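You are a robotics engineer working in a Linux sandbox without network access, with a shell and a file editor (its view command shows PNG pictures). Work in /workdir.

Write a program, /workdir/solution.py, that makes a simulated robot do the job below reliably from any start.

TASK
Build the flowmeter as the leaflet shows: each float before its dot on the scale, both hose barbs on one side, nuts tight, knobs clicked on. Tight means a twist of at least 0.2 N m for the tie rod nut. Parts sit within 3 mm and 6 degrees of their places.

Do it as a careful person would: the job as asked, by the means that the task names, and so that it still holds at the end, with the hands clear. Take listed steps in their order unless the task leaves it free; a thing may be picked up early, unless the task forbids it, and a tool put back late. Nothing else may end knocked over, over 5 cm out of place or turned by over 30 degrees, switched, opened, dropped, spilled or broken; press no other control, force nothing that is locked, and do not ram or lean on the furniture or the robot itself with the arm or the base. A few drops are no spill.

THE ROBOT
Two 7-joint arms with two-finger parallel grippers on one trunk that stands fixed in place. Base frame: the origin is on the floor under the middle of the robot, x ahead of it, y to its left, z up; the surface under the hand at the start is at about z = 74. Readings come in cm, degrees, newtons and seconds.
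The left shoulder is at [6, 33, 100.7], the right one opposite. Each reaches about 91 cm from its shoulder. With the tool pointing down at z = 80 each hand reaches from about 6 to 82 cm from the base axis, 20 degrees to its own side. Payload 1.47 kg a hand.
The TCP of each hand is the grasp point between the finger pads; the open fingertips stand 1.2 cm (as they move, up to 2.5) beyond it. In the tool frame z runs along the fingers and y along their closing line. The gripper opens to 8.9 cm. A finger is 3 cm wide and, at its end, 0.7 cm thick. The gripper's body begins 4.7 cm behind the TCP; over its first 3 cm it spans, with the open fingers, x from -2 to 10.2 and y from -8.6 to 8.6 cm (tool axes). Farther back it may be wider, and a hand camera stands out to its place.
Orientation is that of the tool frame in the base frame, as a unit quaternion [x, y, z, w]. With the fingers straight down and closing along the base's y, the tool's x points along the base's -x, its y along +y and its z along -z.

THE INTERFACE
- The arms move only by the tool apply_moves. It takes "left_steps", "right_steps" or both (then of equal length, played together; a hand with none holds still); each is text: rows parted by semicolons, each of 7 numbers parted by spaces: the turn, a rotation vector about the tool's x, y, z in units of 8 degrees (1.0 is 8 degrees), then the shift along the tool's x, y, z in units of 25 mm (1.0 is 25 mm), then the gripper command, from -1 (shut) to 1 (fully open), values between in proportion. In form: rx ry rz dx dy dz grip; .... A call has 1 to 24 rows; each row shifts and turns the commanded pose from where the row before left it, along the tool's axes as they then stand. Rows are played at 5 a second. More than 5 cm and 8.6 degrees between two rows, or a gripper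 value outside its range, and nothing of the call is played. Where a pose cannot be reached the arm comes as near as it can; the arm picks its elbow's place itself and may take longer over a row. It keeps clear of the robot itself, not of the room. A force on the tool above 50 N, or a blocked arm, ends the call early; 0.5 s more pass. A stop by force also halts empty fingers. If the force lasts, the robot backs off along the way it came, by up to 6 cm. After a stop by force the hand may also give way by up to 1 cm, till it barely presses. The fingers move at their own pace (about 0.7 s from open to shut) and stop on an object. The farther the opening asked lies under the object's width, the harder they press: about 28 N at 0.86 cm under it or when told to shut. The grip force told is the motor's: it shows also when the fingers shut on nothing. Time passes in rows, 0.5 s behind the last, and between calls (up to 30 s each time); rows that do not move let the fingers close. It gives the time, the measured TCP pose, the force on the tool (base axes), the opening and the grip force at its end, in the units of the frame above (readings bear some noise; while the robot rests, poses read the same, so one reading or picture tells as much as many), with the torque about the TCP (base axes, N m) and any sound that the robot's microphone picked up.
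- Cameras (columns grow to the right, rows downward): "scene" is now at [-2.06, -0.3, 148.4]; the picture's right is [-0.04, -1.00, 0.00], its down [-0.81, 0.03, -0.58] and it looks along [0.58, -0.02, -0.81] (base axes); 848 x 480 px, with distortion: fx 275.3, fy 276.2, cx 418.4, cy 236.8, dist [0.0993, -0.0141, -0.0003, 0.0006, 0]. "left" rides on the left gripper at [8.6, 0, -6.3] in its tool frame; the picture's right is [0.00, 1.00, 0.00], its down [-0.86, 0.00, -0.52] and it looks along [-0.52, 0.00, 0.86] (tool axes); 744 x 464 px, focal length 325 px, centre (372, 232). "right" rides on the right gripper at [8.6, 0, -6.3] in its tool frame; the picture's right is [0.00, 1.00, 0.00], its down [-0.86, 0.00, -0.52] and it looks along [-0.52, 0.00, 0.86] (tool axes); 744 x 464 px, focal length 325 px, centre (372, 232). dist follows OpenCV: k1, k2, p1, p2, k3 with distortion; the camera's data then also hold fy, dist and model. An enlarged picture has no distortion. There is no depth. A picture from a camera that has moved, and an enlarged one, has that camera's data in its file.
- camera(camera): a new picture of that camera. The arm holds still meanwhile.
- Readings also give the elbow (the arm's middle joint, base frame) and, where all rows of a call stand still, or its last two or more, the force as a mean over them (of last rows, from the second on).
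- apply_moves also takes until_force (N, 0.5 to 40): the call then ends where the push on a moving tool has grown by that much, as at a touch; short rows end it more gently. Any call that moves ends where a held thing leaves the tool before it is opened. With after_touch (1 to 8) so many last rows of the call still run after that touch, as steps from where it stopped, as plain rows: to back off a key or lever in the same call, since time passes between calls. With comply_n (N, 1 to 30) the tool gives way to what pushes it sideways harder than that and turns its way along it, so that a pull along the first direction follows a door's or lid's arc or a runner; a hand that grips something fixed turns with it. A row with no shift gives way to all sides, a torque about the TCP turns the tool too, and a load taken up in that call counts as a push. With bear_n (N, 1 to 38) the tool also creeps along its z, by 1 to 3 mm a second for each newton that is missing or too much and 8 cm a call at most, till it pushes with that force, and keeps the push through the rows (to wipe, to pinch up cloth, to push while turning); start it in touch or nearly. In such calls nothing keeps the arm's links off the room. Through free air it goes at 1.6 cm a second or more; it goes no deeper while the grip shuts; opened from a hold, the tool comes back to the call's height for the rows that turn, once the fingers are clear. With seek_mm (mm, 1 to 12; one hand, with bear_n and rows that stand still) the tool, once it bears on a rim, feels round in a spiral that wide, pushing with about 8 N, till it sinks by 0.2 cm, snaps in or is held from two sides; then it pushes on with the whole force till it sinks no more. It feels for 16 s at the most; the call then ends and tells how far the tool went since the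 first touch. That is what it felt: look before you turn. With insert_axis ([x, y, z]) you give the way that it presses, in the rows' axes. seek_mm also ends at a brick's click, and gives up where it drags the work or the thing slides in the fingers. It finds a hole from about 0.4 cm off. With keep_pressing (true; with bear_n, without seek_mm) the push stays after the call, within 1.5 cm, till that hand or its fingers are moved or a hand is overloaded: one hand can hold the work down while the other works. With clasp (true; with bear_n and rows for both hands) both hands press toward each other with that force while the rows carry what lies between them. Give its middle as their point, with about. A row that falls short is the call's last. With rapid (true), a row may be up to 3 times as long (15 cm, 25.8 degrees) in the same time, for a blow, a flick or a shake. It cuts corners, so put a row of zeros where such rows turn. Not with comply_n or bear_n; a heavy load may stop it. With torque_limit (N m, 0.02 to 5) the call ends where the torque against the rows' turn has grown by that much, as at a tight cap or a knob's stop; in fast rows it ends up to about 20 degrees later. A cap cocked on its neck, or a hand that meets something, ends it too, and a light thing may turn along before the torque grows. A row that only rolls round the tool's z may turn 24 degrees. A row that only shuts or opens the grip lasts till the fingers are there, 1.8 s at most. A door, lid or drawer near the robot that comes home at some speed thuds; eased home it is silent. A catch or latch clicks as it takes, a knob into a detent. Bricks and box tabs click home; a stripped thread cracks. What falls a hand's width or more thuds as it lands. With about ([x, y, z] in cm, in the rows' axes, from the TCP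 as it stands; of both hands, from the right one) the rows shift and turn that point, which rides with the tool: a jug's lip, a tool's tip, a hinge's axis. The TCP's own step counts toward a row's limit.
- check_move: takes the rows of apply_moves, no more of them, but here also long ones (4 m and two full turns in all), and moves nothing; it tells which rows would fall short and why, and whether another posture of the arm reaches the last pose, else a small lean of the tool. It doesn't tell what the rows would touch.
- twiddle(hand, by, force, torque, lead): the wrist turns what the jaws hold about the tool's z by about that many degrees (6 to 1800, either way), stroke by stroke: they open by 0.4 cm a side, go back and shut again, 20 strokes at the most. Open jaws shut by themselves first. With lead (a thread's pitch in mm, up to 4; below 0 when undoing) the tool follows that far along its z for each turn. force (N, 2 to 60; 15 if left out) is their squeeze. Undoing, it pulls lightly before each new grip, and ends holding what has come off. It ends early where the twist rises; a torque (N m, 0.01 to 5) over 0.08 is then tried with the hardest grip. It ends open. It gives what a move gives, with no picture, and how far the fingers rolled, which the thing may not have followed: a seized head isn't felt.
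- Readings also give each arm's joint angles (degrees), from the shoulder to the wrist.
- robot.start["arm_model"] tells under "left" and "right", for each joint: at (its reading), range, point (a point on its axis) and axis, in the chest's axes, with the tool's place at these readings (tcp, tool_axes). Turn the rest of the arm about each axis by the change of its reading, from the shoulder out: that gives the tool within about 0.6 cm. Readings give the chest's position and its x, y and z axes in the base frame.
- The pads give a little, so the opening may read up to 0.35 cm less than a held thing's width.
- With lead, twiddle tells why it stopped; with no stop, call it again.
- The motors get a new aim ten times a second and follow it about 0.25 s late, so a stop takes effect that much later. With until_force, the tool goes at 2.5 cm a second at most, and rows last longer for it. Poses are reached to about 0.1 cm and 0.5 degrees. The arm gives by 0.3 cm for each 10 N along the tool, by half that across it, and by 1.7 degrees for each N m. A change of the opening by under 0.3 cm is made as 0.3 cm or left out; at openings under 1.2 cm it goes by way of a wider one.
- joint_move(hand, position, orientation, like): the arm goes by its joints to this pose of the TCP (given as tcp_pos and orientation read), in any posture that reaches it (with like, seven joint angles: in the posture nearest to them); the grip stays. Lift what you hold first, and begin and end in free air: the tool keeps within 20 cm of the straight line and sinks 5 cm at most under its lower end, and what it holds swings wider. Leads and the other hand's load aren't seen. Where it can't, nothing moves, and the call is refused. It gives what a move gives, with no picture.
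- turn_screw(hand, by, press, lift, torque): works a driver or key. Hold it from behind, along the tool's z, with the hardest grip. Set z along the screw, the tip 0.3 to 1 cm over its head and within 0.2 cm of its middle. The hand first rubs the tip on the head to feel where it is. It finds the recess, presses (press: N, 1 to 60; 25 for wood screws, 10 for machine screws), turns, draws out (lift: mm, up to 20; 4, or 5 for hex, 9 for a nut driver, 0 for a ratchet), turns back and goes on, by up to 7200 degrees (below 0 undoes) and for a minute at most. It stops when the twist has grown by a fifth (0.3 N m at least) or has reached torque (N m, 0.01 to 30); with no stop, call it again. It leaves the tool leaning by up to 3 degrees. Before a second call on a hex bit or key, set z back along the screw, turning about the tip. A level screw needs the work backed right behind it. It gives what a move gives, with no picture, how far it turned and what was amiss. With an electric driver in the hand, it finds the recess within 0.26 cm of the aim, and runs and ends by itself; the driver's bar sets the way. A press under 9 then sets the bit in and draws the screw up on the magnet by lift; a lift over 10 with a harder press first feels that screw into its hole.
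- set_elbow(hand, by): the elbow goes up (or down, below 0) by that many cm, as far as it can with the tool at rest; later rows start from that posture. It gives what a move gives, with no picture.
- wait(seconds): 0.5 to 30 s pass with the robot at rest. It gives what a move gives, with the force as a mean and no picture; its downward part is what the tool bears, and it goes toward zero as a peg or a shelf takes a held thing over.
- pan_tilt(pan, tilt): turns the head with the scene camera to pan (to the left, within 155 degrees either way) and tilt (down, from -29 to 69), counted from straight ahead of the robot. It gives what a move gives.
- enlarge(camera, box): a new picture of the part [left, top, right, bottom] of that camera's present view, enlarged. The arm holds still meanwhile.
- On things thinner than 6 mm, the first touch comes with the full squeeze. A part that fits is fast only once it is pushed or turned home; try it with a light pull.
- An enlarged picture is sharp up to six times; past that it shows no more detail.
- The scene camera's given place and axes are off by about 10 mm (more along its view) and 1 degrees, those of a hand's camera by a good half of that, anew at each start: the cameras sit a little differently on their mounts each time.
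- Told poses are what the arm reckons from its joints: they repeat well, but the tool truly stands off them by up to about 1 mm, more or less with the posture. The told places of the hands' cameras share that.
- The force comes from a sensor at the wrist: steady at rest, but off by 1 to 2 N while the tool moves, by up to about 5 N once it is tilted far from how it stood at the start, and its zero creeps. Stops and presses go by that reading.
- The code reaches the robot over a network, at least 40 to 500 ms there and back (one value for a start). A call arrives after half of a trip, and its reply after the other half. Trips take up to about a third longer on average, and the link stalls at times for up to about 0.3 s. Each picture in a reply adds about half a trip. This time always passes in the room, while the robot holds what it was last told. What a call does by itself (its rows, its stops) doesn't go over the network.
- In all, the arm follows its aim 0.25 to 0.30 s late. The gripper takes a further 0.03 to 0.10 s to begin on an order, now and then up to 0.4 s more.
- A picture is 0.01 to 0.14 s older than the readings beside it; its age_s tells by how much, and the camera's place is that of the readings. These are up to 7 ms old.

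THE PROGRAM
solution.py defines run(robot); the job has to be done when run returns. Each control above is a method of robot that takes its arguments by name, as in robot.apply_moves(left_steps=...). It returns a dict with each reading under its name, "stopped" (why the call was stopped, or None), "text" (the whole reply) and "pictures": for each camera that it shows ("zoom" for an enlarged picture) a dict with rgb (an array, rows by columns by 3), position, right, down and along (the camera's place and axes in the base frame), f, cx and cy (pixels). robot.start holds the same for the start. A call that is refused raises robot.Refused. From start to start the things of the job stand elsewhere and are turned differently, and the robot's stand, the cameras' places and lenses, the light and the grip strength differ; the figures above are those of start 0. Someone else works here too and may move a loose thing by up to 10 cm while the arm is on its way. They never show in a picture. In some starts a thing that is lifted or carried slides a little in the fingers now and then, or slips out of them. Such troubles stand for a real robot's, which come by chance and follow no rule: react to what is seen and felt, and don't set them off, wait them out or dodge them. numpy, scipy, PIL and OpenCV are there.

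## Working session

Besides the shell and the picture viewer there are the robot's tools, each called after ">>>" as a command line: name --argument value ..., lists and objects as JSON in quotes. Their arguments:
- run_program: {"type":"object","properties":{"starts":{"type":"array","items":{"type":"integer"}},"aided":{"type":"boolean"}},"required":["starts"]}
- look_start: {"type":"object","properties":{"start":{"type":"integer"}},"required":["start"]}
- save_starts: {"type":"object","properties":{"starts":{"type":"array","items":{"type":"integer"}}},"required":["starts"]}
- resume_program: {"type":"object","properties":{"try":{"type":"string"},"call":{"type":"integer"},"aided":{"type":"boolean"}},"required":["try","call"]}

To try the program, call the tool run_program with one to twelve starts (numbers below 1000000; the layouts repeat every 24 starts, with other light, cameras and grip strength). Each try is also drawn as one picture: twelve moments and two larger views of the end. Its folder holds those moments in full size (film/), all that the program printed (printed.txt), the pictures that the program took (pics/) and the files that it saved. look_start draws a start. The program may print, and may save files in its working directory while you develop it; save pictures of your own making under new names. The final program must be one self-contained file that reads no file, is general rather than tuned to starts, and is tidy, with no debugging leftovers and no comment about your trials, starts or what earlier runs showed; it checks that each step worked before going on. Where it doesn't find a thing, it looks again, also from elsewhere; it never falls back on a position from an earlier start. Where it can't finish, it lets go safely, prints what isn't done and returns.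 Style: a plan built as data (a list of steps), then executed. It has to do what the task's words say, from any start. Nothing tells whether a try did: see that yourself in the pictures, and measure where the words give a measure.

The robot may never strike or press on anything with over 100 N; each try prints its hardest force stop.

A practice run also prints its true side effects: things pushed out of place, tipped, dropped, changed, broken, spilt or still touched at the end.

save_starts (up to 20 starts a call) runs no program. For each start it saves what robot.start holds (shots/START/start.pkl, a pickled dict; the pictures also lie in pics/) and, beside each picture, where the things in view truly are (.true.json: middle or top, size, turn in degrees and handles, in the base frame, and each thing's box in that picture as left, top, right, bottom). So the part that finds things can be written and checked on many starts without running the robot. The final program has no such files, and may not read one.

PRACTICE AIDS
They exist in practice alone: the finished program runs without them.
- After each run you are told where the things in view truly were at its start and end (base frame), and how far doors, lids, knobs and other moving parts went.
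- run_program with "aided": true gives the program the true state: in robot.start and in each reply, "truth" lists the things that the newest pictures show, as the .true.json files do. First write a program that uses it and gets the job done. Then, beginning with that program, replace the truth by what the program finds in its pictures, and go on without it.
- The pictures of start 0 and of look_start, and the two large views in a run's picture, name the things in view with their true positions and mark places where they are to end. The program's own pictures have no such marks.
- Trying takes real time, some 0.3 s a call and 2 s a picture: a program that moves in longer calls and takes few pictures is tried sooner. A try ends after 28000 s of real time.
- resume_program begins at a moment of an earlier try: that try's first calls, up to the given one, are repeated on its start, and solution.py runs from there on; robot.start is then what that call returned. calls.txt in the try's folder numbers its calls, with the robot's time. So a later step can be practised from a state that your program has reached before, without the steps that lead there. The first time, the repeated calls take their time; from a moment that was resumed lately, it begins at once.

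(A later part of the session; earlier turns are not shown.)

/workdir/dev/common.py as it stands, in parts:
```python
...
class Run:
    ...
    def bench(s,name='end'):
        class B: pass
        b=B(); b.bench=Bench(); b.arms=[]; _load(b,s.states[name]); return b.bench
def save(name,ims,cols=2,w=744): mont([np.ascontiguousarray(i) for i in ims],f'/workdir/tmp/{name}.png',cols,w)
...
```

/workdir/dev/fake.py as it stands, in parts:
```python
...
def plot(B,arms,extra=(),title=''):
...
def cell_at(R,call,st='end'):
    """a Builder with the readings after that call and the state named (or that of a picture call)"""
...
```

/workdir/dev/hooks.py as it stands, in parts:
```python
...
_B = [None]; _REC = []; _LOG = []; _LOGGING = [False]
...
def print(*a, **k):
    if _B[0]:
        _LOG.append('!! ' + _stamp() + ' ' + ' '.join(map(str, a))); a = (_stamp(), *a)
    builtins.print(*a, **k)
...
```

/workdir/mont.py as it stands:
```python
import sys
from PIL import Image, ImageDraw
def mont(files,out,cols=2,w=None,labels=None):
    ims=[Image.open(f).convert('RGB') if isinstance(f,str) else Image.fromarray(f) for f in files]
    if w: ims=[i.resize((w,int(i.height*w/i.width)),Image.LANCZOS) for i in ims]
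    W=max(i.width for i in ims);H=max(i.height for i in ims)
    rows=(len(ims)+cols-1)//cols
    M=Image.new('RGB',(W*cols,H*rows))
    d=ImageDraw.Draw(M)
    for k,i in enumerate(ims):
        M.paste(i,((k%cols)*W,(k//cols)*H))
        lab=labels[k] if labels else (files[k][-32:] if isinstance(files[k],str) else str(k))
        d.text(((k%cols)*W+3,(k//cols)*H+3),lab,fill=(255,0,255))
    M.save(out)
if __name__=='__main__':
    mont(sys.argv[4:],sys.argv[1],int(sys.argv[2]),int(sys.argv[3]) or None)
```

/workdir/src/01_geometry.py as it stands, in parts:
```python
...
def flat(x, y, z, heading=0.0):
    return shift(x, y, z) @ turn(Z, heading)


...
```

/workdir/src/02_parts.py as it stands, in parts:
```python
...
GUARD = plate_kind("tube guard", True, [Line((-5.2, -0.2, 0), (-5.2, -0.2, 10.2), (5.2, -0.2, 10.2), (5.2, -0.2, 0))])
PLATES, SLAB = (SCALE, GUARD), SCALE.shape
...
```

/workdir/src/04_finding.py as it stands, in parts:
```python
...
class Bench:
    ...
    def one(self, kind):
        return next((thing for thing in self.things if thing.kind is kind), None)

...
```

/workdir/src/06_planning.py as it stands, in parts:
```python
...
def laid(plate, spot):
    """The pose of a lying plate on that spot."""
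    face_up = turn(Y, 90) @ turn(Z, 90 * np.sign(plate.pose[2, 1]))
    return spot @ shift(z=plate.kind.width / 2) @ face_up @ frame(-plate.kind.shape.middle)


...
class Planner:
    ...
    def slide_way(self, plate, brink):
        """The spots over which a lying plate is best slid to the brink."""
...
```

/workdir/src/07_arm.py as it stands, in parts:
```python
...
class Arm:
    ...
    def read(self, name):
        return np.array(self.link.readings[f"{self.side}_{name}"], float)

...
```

```bash
cd /workdir; grep -v 'tumbled\|stops so far\|locate\|trued' runs/033_start33/log.txt | cut -c1-230 | tail -70; sed -n 1,179p src/02*.py | grep -n "STAND\|SCALE\|GUARD\|SLAB\|DOTS"
```

```text
!! [164 435s] tube guard: a pose is out of reach
   [171 454s] trace tube guard sup 0.87/214 [ 74.93 -13.1   74.2 ] (90, 162) TRUTH [([75.0, -13.0, 74.2], 90)]
   [173 467s] trace tube guard sup 0.92/274 [ 74.96 -13.09  74.11] (91, 162) TRUTH [([75.0, -13.0, 74.2], 90)]
   [175 486s] brink [ 42.05 -26.25  74.  ] rot [  0.   0. 135.] [ 40.25 -26.25  74.  ] rot [  0.   0. 180.]
   [177 490s] examine knob sup 0.95/149 [ 63.12 -37.18  74.01] rot [0. 0. 0.] 
   [177 490s] plan right knob cost 0.6 lean 0/0 pick [ 63.12 -37.18  76.72] hdg -60/-0 hold [0.   0.   2.71] to [47.5   1.5  76.71]
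   [180 496s] grip knob 1.99 28.0 [0.3 0.2 0.6]
   [181 497s] route 99 [np.float64(4.7), np.float64(5.5), np.float64(5.3)]
   [185 506s] hold knob sup 0.97/314 [0.1  0.01 0.01] rot [-0.2  0.5  0. ]
   [185 506s] hold knob sup 0.97/314 [0.1  0.01 0.01] rot [-0.2  0.5  0. ]
   [190 514s]   felt [-0.04  0.01 -0.03] [0.  0.1 0.3]
   [192 516s] drag tube guard right 7.0 [ 74.3 -13.7  76.2] rot [159.8 -66.2  21. ] [ 73.37 -20.2   76.2 ] rot [166.4 -51.7  21.9]
   [199 537s] slid sup 0.98/159 [ 0.28 -0.48  0.  ] rot [ 0.   0.  -2.2] TRUTH [([74.4, -19.2, 74.2], 90)]
   [199 537s] drag tube guard right 7.0 [ 74.12 -19.79  76.2 ] rot [102.  132.9 -13.4] [ 71.58 -22.03  76.2 ] rot [113.9 123.9 -15. ]
   [206 558s] slid sup 0.83/176 [ 0.61 -0.26  0.  ] rot [0.  0.  4.7] TRUTH [([72.5, -21.0, 74.2], 90)]
   [206 558s] drag tube guard right 0.0 [ 72.42 -21.09  76.84] rot [155.9  90.   -0. ] [ 73.4  -19.39  76.84] rot [155.9  90.   -0. ]
!! [210 585s] tube guard: the tube guard has not come to the table's edge
   [216 598s] trace tube guard sup 0.92/283 [ 73.46 -19.29  74.2 ] (90, 165) TRUTH [([73.5, -19.3, 74.2], 90)]
   [218 615s] trace tube guard sup 0.89/399 [ 73.41 -19.3   74.2 ] (90, 165) TRUTH [([73.5, -19.3, 74.2], 90)]
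   [220 635s] brink [ 42.05 -26.25  74.  ] rot [  0.   0. 135.] [ 40.25 -26.25  74.  ] rot [  0.   0. 180.]
   [220 635s] drag tube guard right 7.0 [ 73.15 -20.27  76.27] rot [-166.3   68.9    0. ] [ 72.34 -21.37  76.27] rot [-160.9   80.7    0. ]
   [226 654s] slid sup 0.97/205 [ 0.38 -0.02  0.  ] rot [0.  0.  2.4] TRUTH [([72.9, -20.1, 74.2], 90)]
   [226 654s] drag tube guard right 7.0 [ 72.55 -21.04  76.27] rot [-166.3   68.9    0. ] [ 71.24 -22.61  76.27] rot [-166.3   68.9    0. ]
   [232 672s] slid sup 0.96/196 [ 1.1  -0.66  0.  ] rot [0. 0. 0.] TRUTH [([72.6, -20.8, 74.2], 90)]
   [232 672s] drag tube guard right 0.0 [ 72.59 -20.88  76.84] rot [178.5  23.5  -0. ] [ 74.29 -19.9   76.84] rot [178.5  23.5  -0. ]
!! [236 697s] tube guard: the tube guard has not come to the table's edge
   [242 711s] trace tube guard sup 0.87/210 [ 74.23 -19.98  74.12] (89, 160) TRUTH [([74.3, -19.9, 74.2], 90)]
   [244 727s] trace tube guard sup 0.89/281 [ 74.23 -19.94  74.2 ] (90, 160) TRUTH [([74.3, -19.9, 74.2], 90)]
   [246 748s] brink [ 41.95 -26.25  74.  ] rot [  0.   0. 135.] [ 40.25 -26.25  74.  ] rot [  0.   0. 180.]
   [246 748s] drag tube guard right 7.0 [ 73.76 -20.41  76.2 ] rot [102.  132.9 -13.4] [ 71.77 -20.98  76.2 ] rot [104.6 131.1 -13.8]
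   [252 768s] slid sup 0.82/216 [ 0.36 -0.51  0.  ] rot [0.  0.  0.9] TRUTH [([73.0, -20.3, 74.2], 90)]
   [252 768s] drag tube guard right 7.0 [ 72.5  -21.32  76.27] rot [-166.3   68.9    0. ] [ 71.01 -22.76  76.27] rot [-166.3   68.9    0. ]
   [260 792s] slid sup 0.96/193 [ 1.36 -0.8   0.  ] rot [0.  0.  0.4] TRUTH [([72.7, -20.8, 74.2], 90)]
   [260 792s] drag tube guard right 0.0 [ 72.62 -20.86  76.84] rot [-90.  155.9   0. ] [ 74.32 -19.88  76.84] rot [-90.  155.9   0. ]
!! [264 816s] tube guard: the tube guard has not come to the table's edge
!! [264 816s] RESULT tube guard False
== scale plate  call 266  t 824 cpu 295
   [269 831s] refit stand sup 0.92/709 [ 0.32 -0.25 -0.03] rot [-0.2  0.1  1.2]
   [269 831s] plan right scale plate cost 2.6 lean 0/0 pick [ 73.9  -30.51  85.58] hdg -69/108 hold [ 2.7   0.   11.02] to [ 57.14 -15.33  87.2 ]
   [273 838s] grip scale plate 0.39 25.9 [ 0.4  0.1 -0.2]
   [274 841s] route 99 [np.float64(16.0), np.float64(16.7), np.float64(16.7)]
   [278 849s] refit base sup 0.97/1248 [-0.05 -0.01 -0.04] rot [ 0.1 -0.1  0.1]
!! [278 849s] SWING scale plate 11.7 0.02
   [281 857s]   square [1.25 0.56 0.15] [0.2 0.3 0.3]
   [282 858s]   hangs [ 0.    0.   -0.14] rot [0. 0. 0.]
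   [285 866s]   lead-in found no end [-1.41 -0.04 -0.57]
   [286 869s] route 9 [np.float64(18.7), np.float64(18.7), np.float64(16.7)]
   [289 871s] refit base sup 0.94/1261 [ 0.01 -0.05  0.06] rot [-0.1 -0.  -0.2]
   [291 880s]   square [ 1.35  0.63 -0.07] [0.3 0.1 0.1]
!! [291 880s] py", line 3181, in _swung_lead_in
    return _lead_in(self, arm, goal, target)
  File "solution.py", line 2669, in lead_in
    arm.rise(0.5)
    ~~~~~~~~^^^^^
  File "solution.py", line 2148, in rise
    self.follow([shift(z=height) @ self.aim], step=0.6)
    ~~~~~~~~~~~^^^^^^^^^^^^^^^^^^^^^^^^^^^^^^^^^^^^^^^^
  File "solution.py", line 3141, in _drop_follow
    return _follow(self, *legs, step=step)
  File "solution.py", line 2139, in follow
    stopped = self.play(targets)
  File "solution.py", line 2114, in play
    stopped = self.link.call("apply_moves", **{f"{self.side}_steps": ";".join(rows)}, **options)["stopped"]
              ~~~~~~~~~~~~~~^^^^^^^^^^^^^^^^^^^^^^^^^^^^^^^^^^^^^^^^^^^^^^^^^^^^^^^^^^^^^^^^^^^^
  File "solution.py", line 3191, in _cap
    if len(_REC) > 290: raise RuntimeError('call cap')
                        ^^^^^^^^^^^^^^^^^^^^^^^^^^^^^^
RuntimeError: call cap

!! [291 880s] END cpu 300
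102:DOTS = grid(COLUMNS, [-0.2], [9.55])
103:SCALE = plate_kind("scale plate", False, tell=(DOTS, BLUE | RED | GOLD))
104:GUARD = plate_kind("tube guard", True, [Line((-5.2, -0.2, 0), (-5.2, -0.2, 10.2), (5.2, -0.2, 10.2), (5.2, -0.2, 0))])
105:PLATES, SLAB = (SCALE, GUARD), SCALE.shape
131:STAND = Kind("stand", Shape(
137:    tell=(np.vstack([DOTS + (x, 2.8, 0.6) for x in (-0.3, 0, 0.3)]), BLUE | RED | GOLD),
138:    holds=((GUARD, shift(0, -2.8, 0.6)), (SCALE, shift(0, 2.8, 0.6))))
147:LARGE = [LEAFLET, RACK, BASE, STAND, BLOCK]
148:STOCK = {BASE: 1, LEAFLET: 1, CUP: 3, TUBE: 3, STOP: 3, GUARD: 1, SCALE: 1, BLOCK: 1, NUT: 2, KNOB: 3,
```

```bash
cd /workdir; grep -v 'tumbled\|stops so far\|locate\|trued' runs/033_start24/log.txt | cut -c1-230 | tail -70; cat dev/hooks.py | head -120
```

```text
   [162 776s]   square [-1.22 -0.55 -0.24] [0.1 0.5 0.1]
   [166 787s]   square [ 1.11 -0.62  1.37] [0.3 0.3 0.6]
   [167 788s]   hangs [0.08 0.   0.19] rot [ 0.  -0.5  0. ]
   [170 798s]   lead-in [ 0.14  0.02 -0.52] 1.0 [-0.2 -1.1  0. ] [-0.2   0.03 -0.01]
   [172 803s]   felt [-0.04  0.16 -0.05] [-0.4  0.   0.8]
   [176 810s] refit base sup 0.66/1306 [0.03 0.05 0.02] rot [ 0.1 -0.2  0.1]
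   [177 810s] verify tube guard sup 0.50/244 [-0.01 -0.02 -0.  ] rot [-0.1 -0.1 -0. ]
   [177 810s] wide tube guard sup 0.50/244 [-0.01 -0.02 -0.  ] rot [-0.1 -0.1 -0. ]
   [179 816s] refit base sup 0.56/1242 [-0.07  0.18 -0.07] rot [0.2 0.4 0.3]
   [180 816s] verify tube guard sup 0.50/274 [-0.03 -0.11  0.13] rot [-0.1  0.2 -0. ]
   [180 816s] wide tube guard sup 0.68/295 [ 0.11 -0.35  0.69] rot [ 0.4 -0.3 -0.1]
   [182 821s] refit base sup 0.60/1229 [-0.07  0.06 -0.07] rot [ 0.2  0.  -0.2]
   [183 821s] verify tube guard sup 0.57/270 [ 0.08 -0.05  0.04] rot [-0.   0.1  0. ]
   [183 821s] wide tube guard sup 0.57/270 [ 0.08 -0.05  0.04] rot [-0.   0.1  0. ]
!! [183 821s] RESULT tube guard True
== scale plate  call 183  t 821 cpu 389
   [185 829s] refit stand sup 0.57/708 [ 0.83 -0.08 -0.02] rot [-0.4 -0.1 -4.9]
   [185 829s] plan right scale plate cost 1.2 lean 0/0 pick [ 52.57 -25.83  85.59] hdg -66/99 hold [-1.1  -0.   11.02] to [50.65 -2.71 87.16]
   [188 835s] grip scale plate 0.0 22.3 [0.1 0.1 0.1]
!! [189 836s] scale plate: the fingers did not close on the scale plate
   [196 846s] trace scale plate sup 0.71/354 [ 48.62 -17.03  76.02] (111, -66) TRUTH [([56.2, -3.0, 81.5], 0)]
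   [198 862s] trace scale plate sup 0.73/445 [ 48.64 -16.99  75.79] (110, -65) TRUTH [([56.2, -3.0, 81.5], 0)]
   [198 862s] drag scale plate left 0.0 [ 46.61 -17.64  78.14] rot [-175.  -23.  -23.] [ 51.46 -14.84  78.14] rot [-175.  -23.  -23.]
!! [206 906s] scale plate: there was no way to take the scale plate as it lay
   [215 926s] trace scale plate sup 0.81/384 [ 51.96 -17.06  76.02] (114, -25) TRUTH [([56.2, -3.0, 81.5], 0)]
   [218 947s] trace scale plate sup 0.73/490 [ 51.93 -17.05  75.9 ] (113, -24) TRUTH [([56.2, -3.0, 81.5], 0)]
   [218 947s] drag scale plate right 0.0 [ 52.09 -17.66  78.72] rot [-134.8  103.5   17.8] [ 56.94 -20.46  78.72] rot [-134.8  103.5   17.8]
!! [223 984s] scale plate: there was no way to take the scale plate as it lay
   [231 1004s] trace scale plate sup 0.89/236 [ 56.25 -18.75  74.69] (96, 8) TRUTH [([56.2, -3.0, 81.5], 0)]
   [233 1019s] trace scale plate sup 0.84/318 [ 56.25 -18.74  74.7 ] (96, 8) TRUTH [([56.2, -3.0, 81.5], 0)]
   [233 1019s] drag scale plate right 0.0 [ 56.7  -20.17  77.28] rot [-173.9   46.6    0. ] [ 61.55 -22.97  77.28] rot [-173.9   46.6    0. ]
!! [237 1050s] scale plate: there was no way to take the scale plate as it lay
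   [245 1062s] trace scale plate sup 0.80/369 [ 60.59 -20.69  74.2 ] (90, -5) TRUTH [([56.2, -3.0, 81.5], 0)]
   [248 1074s] trace scale plate sup 0.83/501 [ 60.57 -20.72  74.2 ] (90, -4) TRUTH [([56.2, -3.0, 81.5], 0)]
   [250 1092s] brink [ 70.07 -58.68  74.  ] rot [ -0.   -0.  -91.9] [ 70.   -60.87  74.  ] rot [ -0.   -0.  -91.9]
   [252 1097s] examine knob sup 0.90/146 [ 67.68 -24.42  74.01] rot [0. 0. 0.] 
   [252 1097s] plan right knob cost 2.7 lean 15/15 pick [ 67.43 -24.42  77.04] hdg -0/-15 hold [-0.54  0.    2.99] to [ 57.01 -39.68  77.02]
   [256 1104s] grip knob 2.0 27.9 [0.7 0.7 0.1]
   [257 1106s] route 99 [np.float64(5.0), np.float64(5.6), np.float64(5.6)]
   [260 1109s] hold knob sup 0.95/345 [ 0.04 -0.01  0.02] rot [-0.3 -0.1 -0. ]
   [260 1109s] hold knob sup 0.95/346 [ 0.04 -0.01  0.02] rot [-0.3 -0.1 -0. ]
   [263 1116s]   felt [0.02 0.01 0.  ] [ 0.  -0.6  0. ]
   [265 1119s] drag scale plate right 7.0 [ 60.64 -19.72  76.27] rot [-142.8  109.6    0. ] [ 70.7  -21.85  76.27] rot [-128.7  125.9    0. ]
   [272 1141s] slid sup 0.97/185 [-0.33 -0.01  0.  ] rot [ 0.   0.  -1.8] TRUTH [([56.2, -3.0, 81.5], 0)]
   [272 1141s] drag scale plate right 7.0 [ 70.35 -21.66  76.2 ] rot [-175.  -23.  -23.] [ 82.06 -26.9   76.2 ] rot [-174.5  -25.4  -23. ]
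   [279 1166s] slid sup 0.97/170 [ 0.08 -0.39  0.  ] rot [ 0.   0.  -2.6] TRUTH [([56.2, -3.0, 81.5], 0)]
   [279 1166s] drag scale plate right 7.0 [ 81.24 -26.73  76.02] rot [173.9  -0.   46.6] [ 80.14 -37.    76.02] rot [173.9  -0.   46.6]
   [287 1190s] slid sup 0.62/130 [-0.2   0.61  0.  ] rot [ 0.   0.  -0.8] TRUTH [([56.2, -3.0, 81.5], 0)]
   [287 1190s] drag scale plate right 7.0 [ 81.25 -37.04  76.2 ] rot [178.5  -0.   23.5] [ 76.78 -47.04  76.2 ] rot [-178.4   -0.5  -23.5]
!! [291 1207s]     arm.back_off()
    ~~~~~~~~~~~~^^
  File "solution.py", line 2154, in back_off
    self.rise(perch - self.aim[2, 3])
    ~~~~~~~~~^^^^^^^^^^^^^^^^^^^^^^^^
  File "solution.py", line 2148, in rise
    self.follow([shift(z=height) @ self.aim], step=0.6)
    ~~~~~~~~~~~^^^^^^^^^^^^^^^^^^^^^^^^^^^^^^^^^^^^^^^^
  File "solution.py", line 3141, in _drop_follow
    return _follow(self, *legs, step=step)
  File "solution.py", line 2139, in follow
    stopped = self.play(targets)
  File "solution.py", line 2114, in play
    stopped = self.link.call("apply_moves", **{f"{self.side}_steps": ";".join(rows)}, **options)["stopped"]
              ~~~~~~~~~~~~~~^^^^^^^^^^^^^^^^^^^^^^^^^^^^^^^^^^^^^^^^^^^^^^^^^^^^^^^^^^^^^^^^^^^^
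  File "solution.py", line 3191, in _cap
    if len(_REC) > 290: raise RuntimeError('call cap')
                        ^^^^^^^^^^^^^^^^^^^^^^^^^^^^^^
RuntimeError: call cap

!! [291 1207s] END cpu 512


# DEV hooks
import pickle, base64, zlib, time, builtins, traceback
np.set_printoptions(precision=2, suppress=True, linewidth=200)
_B = [None]; _REC = []; _LOG = []; _LOGGING = [False]
def extra(reply):
    return [l[:120] for l in reply['text'].split('\n') if l and not l.startswith(('left', 'right', 'time_s', 'chest', 'head pan'))]
def _fmt(a):
    if isinstance(a, Fit): return 'sup %.2f/%d' % (a.support, a.tested)
    if isinstance(a, Transfer): return '%s %s cost %.1f lean %.0f/%.0f pick %s hdg %.0f/%.0f hold %s to %s' % (a.arm.side, a.thing.kind.name, a.cost, lean_of(a.pick), lean_of(a.place), a.pick[:3, 3], heading_of(a.pick[:3, 0]), heading_of(a.place[:3, 0]), a.hold[:3, 3], a.place[:3, 3])
    if isinstance(a, np.ndarray) and a.shape == (4, 4): return '%s rot %s' % (a[:3, 3], rotation_vector(a).round(1))
    return str(a)
def _stamp():
    return '[%d %.0fs]' % (len(_REC), _B[0].link.readings['time_s']) if _B[0] else ''
def log(*a):
    line = ' '.join(['  ', _stamp(), *map(_fmt, a)])
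    _LOG.append(line)
    if _LOGGING[0]: builtins.print(line)
def print(*a, **k):
    if _B[0]:
        _LOG.append('!! ' + _stamp() + ' ' + ' '.join(map(str, a))); a = (_stamp(), *a)
    builtins.print(*a, **k)
_KINDS = {k.name: k for k in SMALL + LARGE + [TUBE, SCALE, GUARD]}
def _dump(b, full=True):
    T = b.bench.things; seats = [s.seat for s in PLAN]
    ix = lambda t: next((k for k, o in enumerate(T) if o is t), None)
    return dict(calls=len(_REC), things=[(t.kind.name, t.pose.copy(), ix(t.on), next((k for k, s in enumerate(seats) if s and s.place == t.seat.place), None) if t.seat else None, t.lost, t.fallen) for t in T],
                bare=np.packbits(b.bench.bare) if full else None, green=np.packbits(b.bench.green) if full else None, rim=b.bench.rim, dots={x: k.name for x, k in b.bench.dots.items()}, ahead=b.ahead, lasts={k.name: p for k, p in b.bench.last.items() if k.name in _KINDS},
                loads=[a.load and (a.load.kind.name, a.load.pose.copy()) for a in b.arms],
                arms=[dict(aim=a.aim, opening=a.opening, parked=a.parked, mount=a.mount, table=a.table, lens=a.lens) for a in b.arms])
def _load(b, d):
    T = [Thing(_KINDS[n], p, None, None if s is None else PLAN[s].seat, *l) for n, p, o, s, *l in d['things']]
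    for t, e in zip(T, d['things']): t.on = None if e[2] is None else T[e[2]]
    b.bench.things = T; b.bench.rim = d['rim']; b.bench.dots = {x: _KINDS[n] for x, n in d.get('dots', {}).items()}; b.ahead = d['ahead']; b.watch = None
    b.bench.last = {_KINDS[n]: p for n, p in d.get('lasts', {}).items()}
    if 'last' in d: b.bench.last[_KINDS[d['kind']]] = d['last']
    if d['bare'] is not None: b.bench.bare = np.unpackbits(d['bare'])[:len(GROUND)] > 0
    if d.get('green') is not None: b.bench.green = np.unpackbits(d['green'])[:len(GROUND)] > 0
    for a, e in zip(b.arms, d['arms']): a.__dict__.update(e)
_STATES = {}
def mark(b, step):
    _STATES[step.name] = _dump(b)
    _LOG.append('== %s  call %d  t %.0f cpu %.0f' % (step.name, len(_REC), b.link.readings['time_s'], time.process_time()))
_call = Link.call
def _rec_call(self, control, **kw):
    r = _call(self, control, **kw)
    e = {k: v for k, v in r.items() if k not in ('pictures', 'arm_model')}
    e['pictures'] = {c: {**{k: v for k, v in p.items() if k != 'rgb'}, 'sum': int(np.asarray(p['rgb'], np.int64).sum())} for c, p in r.get('pictures', {}).items()}
    _REC.append(dict(control=control, kw=kw, reply=e, aims=[a.aim for a in _B[0].arms], state=_dump(_B[0], False) if control in ('camera', 'enlarge') else None))
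    x = [l for l in extra(r) if control in ('apply_moves', 'set_elbow', 'joint_move') and 'changed by as much' not in l]
    if x: log('  robot:', x)
    return r
Link.call = _rec_call
def begin(b, plan):
    _B[0] = b
    if RESUME:
        d = pickle.loads(zlib.decompress(base64.b64decode(RESUME))); _load(b, d)
        if 'last' in d:
            for a in b.arms: a.aim, a.opening, a.parked = a.pose, a.width, False
    names = [s.name for s in plan]
    return [s for s in plan[names.index(FIRST.replace('after ', '')) if FIRST else 0:names.index(LAST) + 1 if LAST else None] if not any(s.name.startswith(k) for k in SKIP)]
_run = run
def run(robot):
    t = time.process_time()
    try:
        _run(robot)
    except Exception:
        print(traceback.format_exc()[-900:])
    finally:
        b = _B[0]; _STATES['end'] = _dump(b)
        print('END cpu %.0f' % (time.process_time() - t))
        start = {k: v for k, v in robot.start.items() if k != 'pictures'}
        open('log.txt', 'w').write('\n'.join(_LOG) + '\n')
        pickle.dump(dict(start=start, calls=_REC, states=_STATES, opts=(RESUME, FIRST, LAST, SKIP)), open('rec.pkl', 'wb'))
def told(b, kind):
    T = [t for t in b.link.readings.get('truth', []) if kind.name in t['name']]
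    return 'TRUTH %s' % [(t['centre'], t['tilt']) for t in T] if T else ''
```

```bash
cd /workdir; cat > dev/t31.py <<'E'
exec(open('/workdir/dev/fake.py').read())
R=Run('033_start33'); b=cell_at(R,246,246); _B[0]=b; _LOGGING[0]=True
for t in b.bench.things: print(t.kind.name, np.round(t.middle,1), t.lost, t.fallen)
pl=b.bench.one(GUARD); br=flat(42.05,-26.25,74,135)
way=b.planner.slide_way(pl,br)
im=plot(b.bench,b.arms,[(SLAB,laid(pl,w),(0,0,255)) for w in way[::14]])
im=cv2.resize(im,None,fx=2,fy=2)
save('t31',[im],1,1200)
E
python dev/t31.py; ls runs/033_start33 runs/033_start33/film; grep -v '^ *\[' runs/033_start33/printed.txt | tail -30 | cut -c1-250;  grep -v 'tumbled\|stops so far\|locate\|trued' runs/033_start33/log.txt | cut -c1-200 | sed -n 1,40p
```

```text
[0 748s] leaflet [92.4 -5.4 87.1] False False
[0 748s] rack [58.4 17.3 76. ] False False
[0 748s] flow tube [64.9 23.8 80.8] False False
[0 748s] flow tube [64.9 17.3 80.8] False False
[0 748s] flow tube [64.9 10.8 80.8] False False
[0 748s] base [ 58.7 -11.4  82.2] False False
[0 748s] stand [ 72.4 -33.7  75.2] False False
[0 748s] scale plate [ 75.  -32.7  79.9] False False
[0 748s] blue float [71.1  2.8 75.1] False False
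[0 748s] red float [43.6 14.3 75.1] False False
[0 748s] gold float [61.7  5.5 75.1] False False
[0 748s] knob [66.2  2.2 74.8] False False
[0 748s] float stop [63.9 33.  74.9] False False
[0 748s] float stop [54.  32.9 74.9] False False
[0 748s] seal cup [ 57.4 -48.7  75.2] False False
[0 748s] nut [ 50.7 -45.2  74.7] False False
[0 748s] float stop [76.3 -4.3 74.9] False False
[0 748s] knob [ 44.7 -37.   74.8] False False
[0 748s] seal cup [ 50.5 -58.6  75.2] False False
[0 748s] valve block [ 55.8 -54.   75.9] False False
[0 748s] nut [ 65.5 -46.5  74.7] False False
[0 748s] seal cup [ 59.5 -42.8  75.2] False False
[0 748s] knob [47.5  1.5 74.8] False False
[0 748s] tube guard [ 74.2 -19.9  74.2] False True
runs/033_start33:
calls.txt
film
film.png
log.txt
pics
printed.txt
rec.pkl
solution.py

runs/033_start33/film:
00_0s.png
01_29s.png
02_65s.png
03_87s.png
04_117s.png
05_150s.png
06_256s.png
07_338s.png
08_426s.png
09_546s.png
10_765s.png
11_880s.png
    return _lead_in(self, arm, goal, target)
  File "solution.py", line 2669, in lead_in
    arm.rise(0.5)
    ~~~~~~~~^^^^^
  File "solution.py", line 2148, in rise
    self.follow([shift(z=height) @ self.aim], step=0.6)
    ~~~~~~~~~~~^^^^^^^^^^^^^^^^^^^^^^^^^^^^^^^^^^^^^^^^
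  File "solution.py", line 3141, in _drop_follow
    return _follow(self, *legs, step=step)
  File "solution.py", line 2139, in follow
    stopped = self.play(targets)
  File "solution.py", line 2114, in play
    stopped = self.link.call("apply_moves", **{f"{self.side}_steps": ";".join(rows)}, **options)["stopped"]
              ~~~~~~~~~~~~~~^^^^^^^^^^^^^^^^^^^^^^^^^^^^^^^^^^^^^^^^^^^^^^^^^^^^^^^^^^^^^^^^^^^^
  File "solution.py", line 3191, in _cap
    if len(_REC) > 290: raise RuntimeError('call cap')
                        ^^^^^^^^^^^^^^^^^^^^^^^^^^^^^^
RuntimeError: call cap

== look round  call 0  t 0 cpu 1
== base within reach  call 6  t 5 cpu 8
   [6 5s] tow -8.0 -60.0 2.0 right 15.000000000000018
   [11 24s] refit base sup 0.93/875 [ 0.03 -0.12  0.  ] rot [ 0.1 -0.1 -0.2]
   [17 32s] grip tie rod 1.76 28.3 [ 0.9 -0.2 -0.1]
   [21 39s] refit base sup 0.91/900 [ 0.3   0.12 -0.03] rot [ 0.  -0.  -0.2]
   [24 46s] examine seal cup sup 0.97/292 [51.11 -6.68 73.98] rot [0. 0. 0.] TRUTH [([58.3, -34.1, 75.1], 0), ([51.1, -6.6, 75.1], 0), ([57.6, -48.5, 75.1], 0)]
   [24 46s] plan right seal cup cost 0.6 lean 0/0 pick [51.11 -6.68 76.7 ] hdg 150/90 hold [0.   0.   2.72] to [ 50.5  -58.5   76.72]
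   [27 52s] grip seal cup 1.88 28.3 [-0.3 -0.7  3.4]
   [28 53s] route 99 [np.float64(4.7), np.float64(5.4), np.float64(5.4)]
   [32 61s] hold seal cup sup 0.94/591 [ 0.04 -0.02 -0.02] rot [-0.6  0.6  0. ]
   [32 61s] hold seal cup sup 0.94/592 [ 0.05 -0.02 -0.03] rot [-0.6  0.6  0. ]
   [37 69s]   felt [-0.01 -0.07 -0.01] [0.2 0.  0.1]
   [39 72s] tow 8.0 90.0 8.0 right 14.832397126760844
   [42 80s] refit base sup 0.94/1122 [-0.07 -0.03 -0.01] rot [-0.2  0.2 -0.1]
   [45 87s] grip tie rod 1.76 27.3 [0.8 0.8 0.3]
   [49 96s] refit base sup 0.83/1003 [-0.19  0.01 -0.05] rot [-0.1 -0.  -1.5]
== tube guard  call 49  t 96 cpu 20
   [52 105s] refit stand sup 0.84/1009 [ 0.13  0.3  -0.01] rot [ 0.2 -0.2  0.6]
   [52 105s] plan right tube guard cost 1.2 lean 0/0 pick [ 69.32 -33.53  85.6 ] hdg -70/108 hold [ 1.1   0.   11.02] to [ 61.85 -12.23  87.14]
   [55 111s] grip tube guard 0.39 25.6 [0.1 0.4 0.3]
   [56 114s] route 99 [np.float64(16.0), np.float64(21.9), np.float64(16.7)]
!! [57 117s] DROP tube guard share 0.89 at [ 61.53 -11.2   10.99] in base [-0.01 -2.71 11.08]
   [58 123s]   robot: ['heard: thud']
!! [59 124s] tube guard: the held thing left the tool
   [61 127s] refit base sup 0.89/991 [0.13 0.02 0.01] rot [-0.  -0.3  0.1]
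   [62 127s] verify tube guard sup 0.33/255 [ 0.03  0.02 -0.05] rot [ 0.6  0.2 -0.1]
   [62 127s] wide tube guard sup 0.55/308 [ 0.18 -0.76 -0.16] rot [-7.7  0.9  0.1]
   [64 132s] refit base sup 0.93/1003 [-0.02  0.04  0.04] rot [ 0.2  0.1 -0.1]
   [65 132s] verify tube guard sup 0.47/300 [ 0.03  0.05 -0.05] rot [-0.3 -0.1  0.1]
   [65 132s] wide tube guard sup 0.47/300 [ 0.03  0.05 -0.05] rot [-0.3 -0.1  0.1]
   [67 137s] refit base sup 0.93/972 [-0.02 -0.06 -0.02] rot [-0.   0.1 -0. ]
   [68 137s] verify tube guard sup 0.41/248 [-0.02  0.08 -0.05] rot [ 0.2 -0.2  0.2]
   [68 137s] wide tube guard sup 0.41/248 [-0.02  0.08 -0.05] rot [ 0.2 -0.2  0.2]
   [74 150s] trace tube guard sup 0.67/215 [66.74 -9.95 74.2 ] (90, 106) TRUTH [([67.5, -9.6, 74.9], 97)]
   [76 168s] trace tube guard sup 0.74/281 [67.32 -9.73 74.19] (95, 107) TRUTH [([67.5, -9.6, 74.9], 97)]
   [78 189s] trace tube guard sup 0.78/382 [67.31 -9.58 74.21] (96, 106) TRUTH [([67.5, -9.6, 74.9], 97)]
   [78 189s] drag tube guard right 0.0 [67.31 -9.58 76.93] rot [-173.9   46.6    0. ] [ 72.16 -12.38  76.93] rot [-173.9   46.6    0. ]
!! [82 225s] tube guard: there was no way to take the tube guard as it lay
   [85 232s] refit base sup 0.96/698 [-0.03  0.01  0.08] rot [-0.  -0.1 -0.1]
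```

View /workdir/tmp/t31.png

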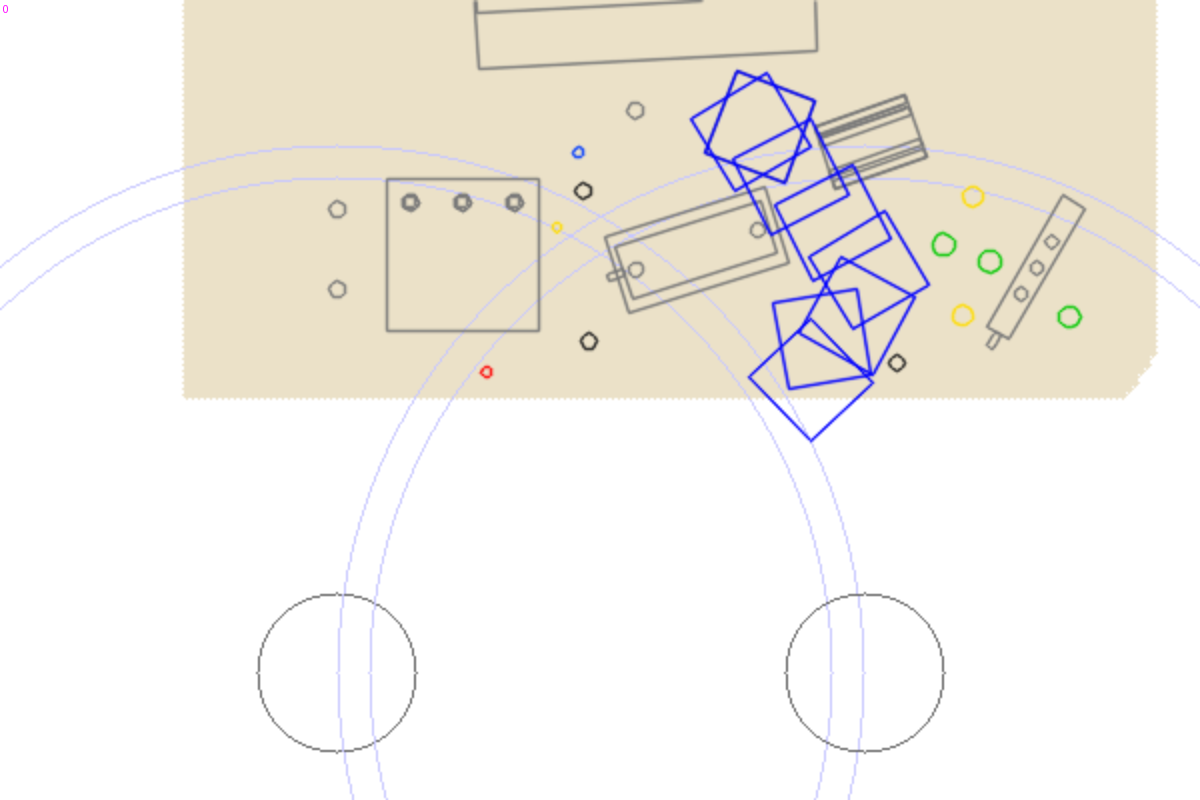

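```bash
cd /workdir; grep -v 'tumbled\|stops so far\|locate' runs/033_start24/log.txt | cut -c1-200 | sed -n 8,75p; grep -n "def trued" -A22 src/03*.py; sed -n 128,140p src/02*.py; cat dev/common.py
```

```text
!! [17 42s] DROP tube guard share 0.55 at [44.88 -8.04  2.19] in base [-3.32  9.25  2.19]
!! [19 48s] tube guard: the held thing left the tool
   [25 58s] trued [-0.06  0.36  0.38 -0.24  1.3  -0.24  0.05 -0.05  0.05 -0.05 -0.1   0.04 -0.06 -0.15 -0.04  0.   -0.13]
   [25 58s] trace tube guard sup 0.67/391 [ 47.68 -10.45  76.47] (73, 71) TRUTH [([47.6, -10.5, 76.6], 73)]
   [27 74s] trued [-0.11  0.36  0.39 -0.2   1.28 -0.22  0.07  0.05  0.05 -0.07 -0.11  0.05 -0.04 -0.16 -0.04  0.02 -0.13]
   [27 74s] trace tube guard sup 0.64/515 [ 47.68 -10.43  76.51] (73, 71) TRUTH [([47.6, -10.5, 76.6], 73)]
   [27 74s] drag tube guard right 0.0 [ 44.42 -10.92  78.3 ] rot [ 90.  155.9  -0. ] [ 44.42 -16.52  78.3 ] rot [ 90.  155.9  -0. ]
!! [31 107s] tube guard: there was no way to take the tube guard as it lay
   [37 117s] trued [-0.13  0.44  0.21 -0.22  1.6   0.03 -0.13 -0.22  0.3  -0.37  0.46 -0.04  0.1  -0.39]
   [37 117s] trace tube guard sup 0.78/419 [ 47.09 -13.96  75.94] (68, 98) TRUTH [([47.0, -14.1, 76.1], 69)]
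   [39 134s] trued [-0.14  0.49  0.03 -0.23  1.62  0.03 -0.14 -0.16  0.25 -0.37  0.53 -0.05  0.1  -0.17]
   [39 134s] trace tube guard sup 0.76/512 [ 47.1  -13.96  75.89] (68, 98) TRUTH [([47.0, -14.1, 76.1], 69)]
   [39 134s] drag tube guard left 0.0 [ 43.28 -14.73  77.35] rot [-42.8 159.8   5.6] [ 48.13 -11.93  77.35] rot [-42.8 159.8   5.6]
!! [47 184s] tube guard: there was no way to take the tube guard as it lay
   [58 214s] trued [-0.17  0.52  0.26 -0.15  2.02  0.02 -0.09  0.06  0.32 -0.39  0.39 -0.05  0.03 -0.11]
   [58 214s] trace tube guard sup 0.72/308 [ 48.88 -12.8   76.46] (63, 99) TRUTH [([48.8, -12.8, 76.5], 64)]
   [60 233s] trued [-0.17  0.5   0.26 -0.14  2.02  0.02 -0.1   0.06  0.06 -0.4   0.38 -0.03  0.05 -0.14]
   [60 233s] trace tube guard sup 0.73/452 [ 48.88 -12.79  76.43] (63, 99) TRUTH [([48.8, -12.8, 76.5], 64)]
   [60 233s] drag tube guard left 0.0 [ 47.08 -12.43  78.7 ] rot [148.4 -85.7  19.5] [44.28 -7.58 78.7 ] rot [148.4 -85.7  19.5]
!! [67 282s] tube guard: there was no way to take the tube guard as it lay
   [78 308s] trued [-0.18  0.29  0.36 -0.32  1.48 -0.08  0.1  -0.09 -0.02 -0.09 -0.46  0.58 -0.38  0.53 -0.06  0.11  0.35]
   [78 308s] trace tube guard sup 0.79/323 [47.45 -9.09 76.07] (68, 99) TRUTH [([47.3, -9.1, 76.3], 67)]
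   [81 334s] trued [-0.14  0.44  0.3  -0.28  1.6  -0.1   0.03  0.25  0.01 -0.11 -0.49  0.61 -0.36  0.43 -0.06 -0.09 -0.15]
   [81 334s] trace tube guard sup 0.76/450 [47.48 -9.02 76.03] (68, 98) TRUTH [([47.3, -9.1, 76.3], 67)]
   [81 334s] drag tube guard right 0.0 [45.99 -9.22 78.44] rot [-127.3  127.3    0. ] [ 45.99 -14.82  78.44] rot [-127.3  127.3    0. ]
!! [85 371s] tube guard: there was no way to take the tube guard as it lay
   [93 391s] trued [ 0.09  0.46  0.37 -0.21  1.48  0.   -0.13  0.02 -0.   -0.49  0.12 -0.06 -0.34 -2.88]
   [93 391s] trace tube guard sup 0.77/323 [ 47.76 -14.31  76.08] (67, 99) TRUTH [([47.6, -14.3, 76.2], 68)]
   [95 410s] trued [ 0.05  0.49  0.27 -0.24  1.81  0.02 -0.11  0.03  0.34 -0.49  0.11 -0.08 -0.35 -2.93]
   [95 410s] trace tube guard sup 0.80/368 [ 47.8  -14.21  75.85] (69, 98) TRUTH [([47.6, -14.3, 76.2], 68)]
   [95 410s] drag tube guard left 0.0 [ 43.01 -15.1   76.72] rot [-151.2  -40.5  -62.6] [ 47.86 -12.3   76.72] rot [-151.2  -40.5  -62.6]
!! [102 462s] tube guard: there was no way to take the tube guard as it lay
   [111 482s] trued [-0.08  0.42  0.39 -0.12  1.55  0.01 -0.15 -0.06  0.95 -0.39  0.13 -0.06 -0.24 -2.86]
   [111 482s] trace tube guard sup 0.82/392 [ 51.36 -11.76  78.66] (27, 99) TRUTH [([51.2, -11.7, 78.8], 27)]
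   [113 506s] trued [-0.05  0.42  0.39 -0.14  1.57  0.01 -0.14 -0.06  0.62 -0.41  0.22 -0.08 -0.27 -3.  ]
   [113 506s] trace tube guard sup 0.79/217 [ 51.98 -25.21  79.66] (90, 23) TRUTH [([51.2, -11.7, 78.8], 27)]
   [115 526s] trued [-0.09  0.46  0.38 -0.12  1.52  0.02 -0.15 -0.1   0.64 -0.36  0.17 -0.07 -0.24 -3.01]
   [115 526s] trace tube guard sup 0.74/651 [ 51.34 -11.7   78.68] (27, 99) TRUTH [([51.2, -11.7, 78.8], 27)]
   [118 561s] trued [-0.07  0.38  0.44 -0.23  1.96  0.01 -0.13 -0.03  0.6  -0.38  0.27 -0.06 -0.3  -2.97]
   [118 561s] trace tube guard sup 0.70/637 [ 51.43 -11.84  78.29] (27, 99) TRUTH [([51.2, -11.7, 78.8], 27)]
   [118 561s] drag tube guard right 0.0 [52.76 -7.7  85.44] rot [ 42.8 159.8  -5.6] [47.91 -4.9  85.44] rot [ 42.8 159.8  -5.6]
!! [121 601s] tube guard: there was no way to take the tube guard as it lay
   [128 615s] trued [-0.1   0.48  0.26 -0.34  1.44 -0.16  0.03 -0.2   0.05 -0.08 -0.07  0.53 -0.43  0.21 -0.01 -0.34 -2.65]
   [128 615s] trace tube guard sup 0.82/338 [ 46.04 -13.1   75.92] (71, 89) TRUTH [([45.9, -13.1, 76.0], 71)]
   [130 634s] trued [-0.11  0.51  0.18 -0.16  2.03  0.06 -0.08 -0.03  0.53 -0.42  0.09 -0.04 -0.38 -3.12]
   [130 634s] trace tube guard sup 0.71/460 [ 46.04 -13.07  75.94] (71, 89) TRUTH [([45.9, -13.1, 76.0], 71)]
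   [130 634s] drag tube guard left 0.0 [ 42.14 -13.23  77.7 ] rot [ 21.6 163.7  -2.8] [ 44.94 -18.08  77.7 ] rot [ 21.6 163.7  -2.8]
!! [137 684s] tube guard: there was no way to take the tube guard as it lay
   [146 712s] trued [-0.14  0.46 -0.07 -0.36  1.68  0.05 -0.06 -0.08  0.13  0.01 -4.26 -0.02 -0.17 -0.54]
   [146 712s] trace tube guard sup 0.95/244 [ 53.3  -27.55  79.83] (0, 113) TRUTH [([48.5, -17.0, 76.1], 69)]
   [148 728s] trued [-0.06  0.55 -0.07 -0.32  1.75  0.   -0.08 -0.02 -0.03  0.03 -4.14 -0.02  0.08  0.3 ]
   [148 728s] trace tube guard sup 0.89/347 [ 53.28 -27.59  79.76] (0, 113) TRUTH [([48.5, -17.0, 76.1], 69)]
   [149 749s] plan right tube guard cost 6.3 lean 0/0 pick [ 52.18 -25.14  85.49] hdg -67/-82 hold [ 2.7   0.   11.02] to [55.84 -0.37 87.22]
   [153 756s] grip tube guard 0.4 25.9 [0.4 0.5 0. ]
   [154 759s] route 99 [np.float64(23.7), np.float64(16.8), np.float64(16.8)]
   [158 765s] refit base sup 0.82/1376 [ 0.15 -0.15  0.04] rot [-0.2 -0.2  0. ]
   [162 776s]   square [-1.22 -0.55 -0.24] [0.1 0.5 0.1]
   [166 787s]   square [ 1.11 -0.62  1.37] [0.3 0.3 0.6]
   [167 788s]   hangs [0.08 0.   0.19] rot [ 0.  -0.5  0. ]
   [170 798s]   lead-in [ 0.14  0.02 -0.52] 1.0 [-0.2 -1.1  0. ] [-0.2   0.03 -0.01]
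   [172 803s]   felt [-0.04  0.16 -0.05] [-0.4  0.   0.8]
   [176 810s] refit base sup 0.66/1306 [0.03 0.05 0.02] rot [ 0.1 -0.2  0.1]
   [177 810s] verify tube guard sup 0.50/244 [-0.01 -0.02 -0.  ] rot [-0.1 -0.1 -0. ]
   [177 810s] wide tube guard sup 0.50/244 [-0.01 -0.02 -0.  ] rot [-0.1 -0.1 -0. ]
   [179 816s] refit base sup 0.56/1242 [-0.07  0.18 -0.07] rot [0.2 0.4 0.3]
   [180 816s] verify tube guard sup 0.50/274 [-0.03 -0.11  0.13] rot [-0.1  0.2 -0. ]
   [180 816s] wide tube guard sup 0.68/295 [ 0.11 -0.35  0.69] rot [ 0.4 -0.3 -0.1]
   [182 821s] refit base sup 0.60/1229 [-0.07  0.06 -0.07] rot [ 0.2  0.  -0.2]
285:def trued(views, mount, landmarks):
286-    """One camera's views, corrected for the tilt that the fingers leave in doubt, so that they agree on landmarks."""
287-    def tilted(numbers):
288-        tilt = inverse(mount) @ turn((*numbers[:2], 0)) @ mount
289-        return [View(view.picture, view.pose @ tilt, view.screens) for view in views]
290-
291-    def scene(numbers):
292-        return [(view, shape, pose @ flat(x, y, 0, heading)) for view in tilted(numbers)
293-                for (shape, pose), (x, y, heading) in zip(landmarks, numbers[2:].reshape(-1, 3))]
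294-
295-    if not landmarks: return views  # DEV
296-    numbers = align(scene, [0.5, 0.5] + [0.5, 0.5, 1] * len(landmarks), (8, 6, 4, 3, 2))  # DEV
297-    log("trued", numbers)  # DEV
298-    return tilted(numbers)  # DEV
299-    return tilted(align(scene, [0.5, 0.5] + [0.5, 0.5, 1] * len(landmarks), (8, 6, 4, 3, 2))) if landmarks else views
    [Ring(0.63, shift(x, y, 1.5)) for x in (-6.5, 0, 6.5) for y in (-7.0, -0.5)]),
    patches=((grid(spaced(-8.5, 8.5, 3), spaced(-8.5, 8.5, 3), [1.5]), GREY | DARK), (around(9.5, 9.5), TAN)),
    headings=(0, 90, 180, 270), holds=tuple((TUBE, peg) for peg in PEGS))
STAND = Kind("stand", Shape(
    [Box((-6, 6), (-4, 4), (0, 0.6))]
    + [Box((-6, 6), (side * inner, side * outer), (0.6, 2.4)) for side in (-1, 1)
       for inner, outer in ((1.6, 2.54), (3.08, 4))]),
    patches=((grid(spaced(-5, 5, 2.5), (-3.5, -1.5, 0.5), [2]), GREY | DARK),
             (grid((-4.8, -2, 2, 4.8), [2.6], (7.5, 9, 10.5)), WHITE | GREY), (around(6, 4), TAN)),
    tell=(np.vstack([DOTS + (x, 2.8, 0.6) for x in (-0.3, 0, 0.3)]), BLUE | RED | GOLD),
    holds=((GUARD, shift(0, -2.8, 0.6)), (SCALE, shift(0, 2.8, 0.6))))
BOARD = turn(X, 60)
LEAFLET = Kind("leaflet", Shape(
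import sys,pickle,glob,json,time,os
sys.path.insert(0,'/workdir')
from mont import mont
for f in sorted(glob.glob('/workdir/src/[0-9]*.py')):
    exec(compile(open(f).read(),f,'exec'))
exec(compile(open('/workdir/dev/hooks.py').read(),'/workdir/dev/hooks.py','exec')); RESUME=FIRST=LAST=None; SKIP=[]
np.set_printoptions(precision=3,suppress=True,linewidth=160)
def draw(view,items,col=(255,0,255),im=None):
    im=view.picture.rgb.copy() if im is None else im
    for shape,pose in items:
        _,px,n=view.outline(shape,pose,spacing=4)
        for u in px: cv2.circle(im,(int(round(u[0]*16)),int(round(u[1]*16))),10,col,-1,cv2.LINE_AA,4)
    return im
PAL=np.zeros((256,3),np.uint8)
for c,v in ((TAN,(190,160,120)),(GREY,(120,120,130)),(DARK,(30,30,30)),(WHITE,(255,255,255)),(GREEN,(0,200,0)),(BLUE,(0,60,255)),(RED,(255,0,0)),(GOLD,(255,220,0))): PAL[c]=v
PAL[0]=(120,0,120)
def toolpose(st,h): return frame(st[h+'_tcp_pos'],Rotation.from_quat(st[h+'_orientation']).as_matrix())
def shot(n): return pickle.load(open(f'/workdir/shots/{n}/start.pkl','rb'))
def truth(n):
    t=json.load(open(f'/workdir/shots/{n}/pics/000_scene.true.json')); return t['things'] if isinstance(t,dict) else t
def geofit(items,G,x,sp,fixed=(),reaches=(8,6,4,3,3,2.5,2,2),gs=.15):
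    """items(x) -> [(view, shapefn, pose)]"""
    keys=[k for k in G if k not in fixed]; nx=len(x); x=np.array(x,float)
    from scipy.spatial import cKDTree
    for reach in reaches:
        M=[]
        for v,sf,p in items(x):
            s=sf(G);eye=carry(inverse(p),v.eye); step=max(5/v.scale(carry(p,s.middle)),s.radius/100)
            pts,px,n=v.outline(s,p); off,cl=v.nearest_edges(px,n,reach)
            idx=cKDTree(s.edges(eye,step)[0]).query(pts)[1]
            M.append((eye,step,idx,n,(px*n).sum(1)+off,cl,pts))
        def res(x,g=None):
            return np.concatenate([(v.project(carry(p,pts if g is None else sf(g).edges(e,st)[0][idx]))*n).sum(1)-fo for (v,sf,p),(e,st,idx,n,fo,cl,pts) in zip(items(x),M)])
        r=res(x); J=np.column_stack([(res(x+1e-4*e)-r)/1e-4 for e in np.eye(nx)]+[(res(x,{**G,k:G[k]+1e-7})-r)/1e-7 for k in keys]); cl=np.concatenate([m[5] for m in M]); d=np.zeros(J.shape[1])
        P=np.r_[np.array(sp,float)**-2,np.ones(len(keys))/gs**2]
        for _ in range(8):
            W=J.T*cl/(1+((r+J@d)/(.3*reach))**2)**2/4; d=-np.linalg.solve(W@J+np.diag(P),W@r+P*np.r_[x,np.zeros(len(keys))])
        x=x+d[:nx]; G={**G,**{k:G[k]+e for k,e in zip(keys,d[nx:])}}
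    print({k:round(float(v),3) for k,v in G.items()},'med',np.median(abs(r)))
    return G,x
class Run:
    def __init__(s,pre):
        s.dir=sorted(glob.glob('/workdir/runs/'+pre+'*/rec.pkl'))[0][:-8]; s.r=pickle.load(open(s.dir+'/rec.pkl','rb')); s.calls=s.r['calls']; s.states=s.r['states']
        files=[f for f in sorted(glob.glob(s.dir+'/pics/*.png'),key=lambda f:int(os.path.basename(f).split('_')[0])) if not os.path.basename(f).startswith('000_')]
        s.files={}; pcs=[i for i,c in enumerate(s.calls,1) if c['control'] in('camera','enlarge')]
        if len(files)==len(pcs): s.files=dict(zip(pcs,files))
        else:
            sums={int(cv2.imread(f).astype(np.int64).sum()):f for f in files}
            s.files={i:sums.get(list(s.calls[i-1]['reply']['pictures'].values())[0]['sum']) for i in pcs}
    def last(s,i,key):
        for c in s.calls[:i][::-1]:
            if key in c['reply']: return c['reply'][key]
        return s.r['start'][key]
    def data(s,i):
        c=s.calls[i-1]; p=dict(list(c['reply']['pictures'].values())[0]); p['rgb']=cv2.imread(s.files[i])[...,::-1]
        if int(p['rgb'].astype(np.int64).sum())!=p['sum']: print('picture differs',i,s.files[i])
        return p
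    def tool(s,i,side): return frame(s.last(i,side+'_tcp_pos'),Rotation.from_quat(s.last(i,side+'_orientation')).as_matrix())
    def view(s,i):
        side=s.calls[i-1]['kw']['camera']; a=s.states['end']['arms'][side=='right']; tool=s.tool(i,side)
        v=View(Picture(s.data(i),a['table']),tool@a['mount'],[(fingers(round(s.last(i,side+'_width'),2)),tool)]); v.tool=tool; return v
    def bench(s,name='end'):
        class B: pass
        b=B(); b.bench=Bench(); b.arms=[]; _load(b,s.states[name]); return b.bench
def save(name,ims,cols=2,w=744): mont([np.ascontiguousarray(i) for i in ims],f'/workdir/tmp/{name}.png',cols,w)
def state(R,i):
    class B: pass
    b=B(); b.bench=Bench(); b.arms=[]; s=R.calls[i-1]['state']; _load(b,s); b.loads=[l and Thing(_KINDS[l[0]],l[1]) for l in s['loads']]; return b
def over(R,i,j=None,crop=None):
    """picture of call i with the state known at picture call j"""
    v=R.view(i); b=state(R,j or i); side=R.calls[i-1]['kw']['camera']; im=draw(v,placed(b.bench.things),(0,255,255)); l=b.loads[side=='right']
    if l: im=draw(v,[(l.kind.shape,v.tool@l.pose)],(255,0,255),im)
    return im
import re
class Still:
    def __init__(s,R,c,b):
        s.side=R.calls[c-1]['kw']['camera']; s.pose=R.tool(c,s.side); s.width=R.last(c,s.side+'_width'); s.load=b.loads[s.side=='right']
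def holds(pre,kind=''):
    for d in sorted(glob.glob('/workdir/runs/'+pre+'*')):
        R=Run(os.path.basename(d)); seen=set()
        for m in re.finditer(r'\[(\d+) \d+s\] hold (.*?) sup',open(d+'/log.txt').read()):
            c=int(m[1])
            if c not in seen and re.search(kind,m[2]): seen.add(c); yield R,c
```

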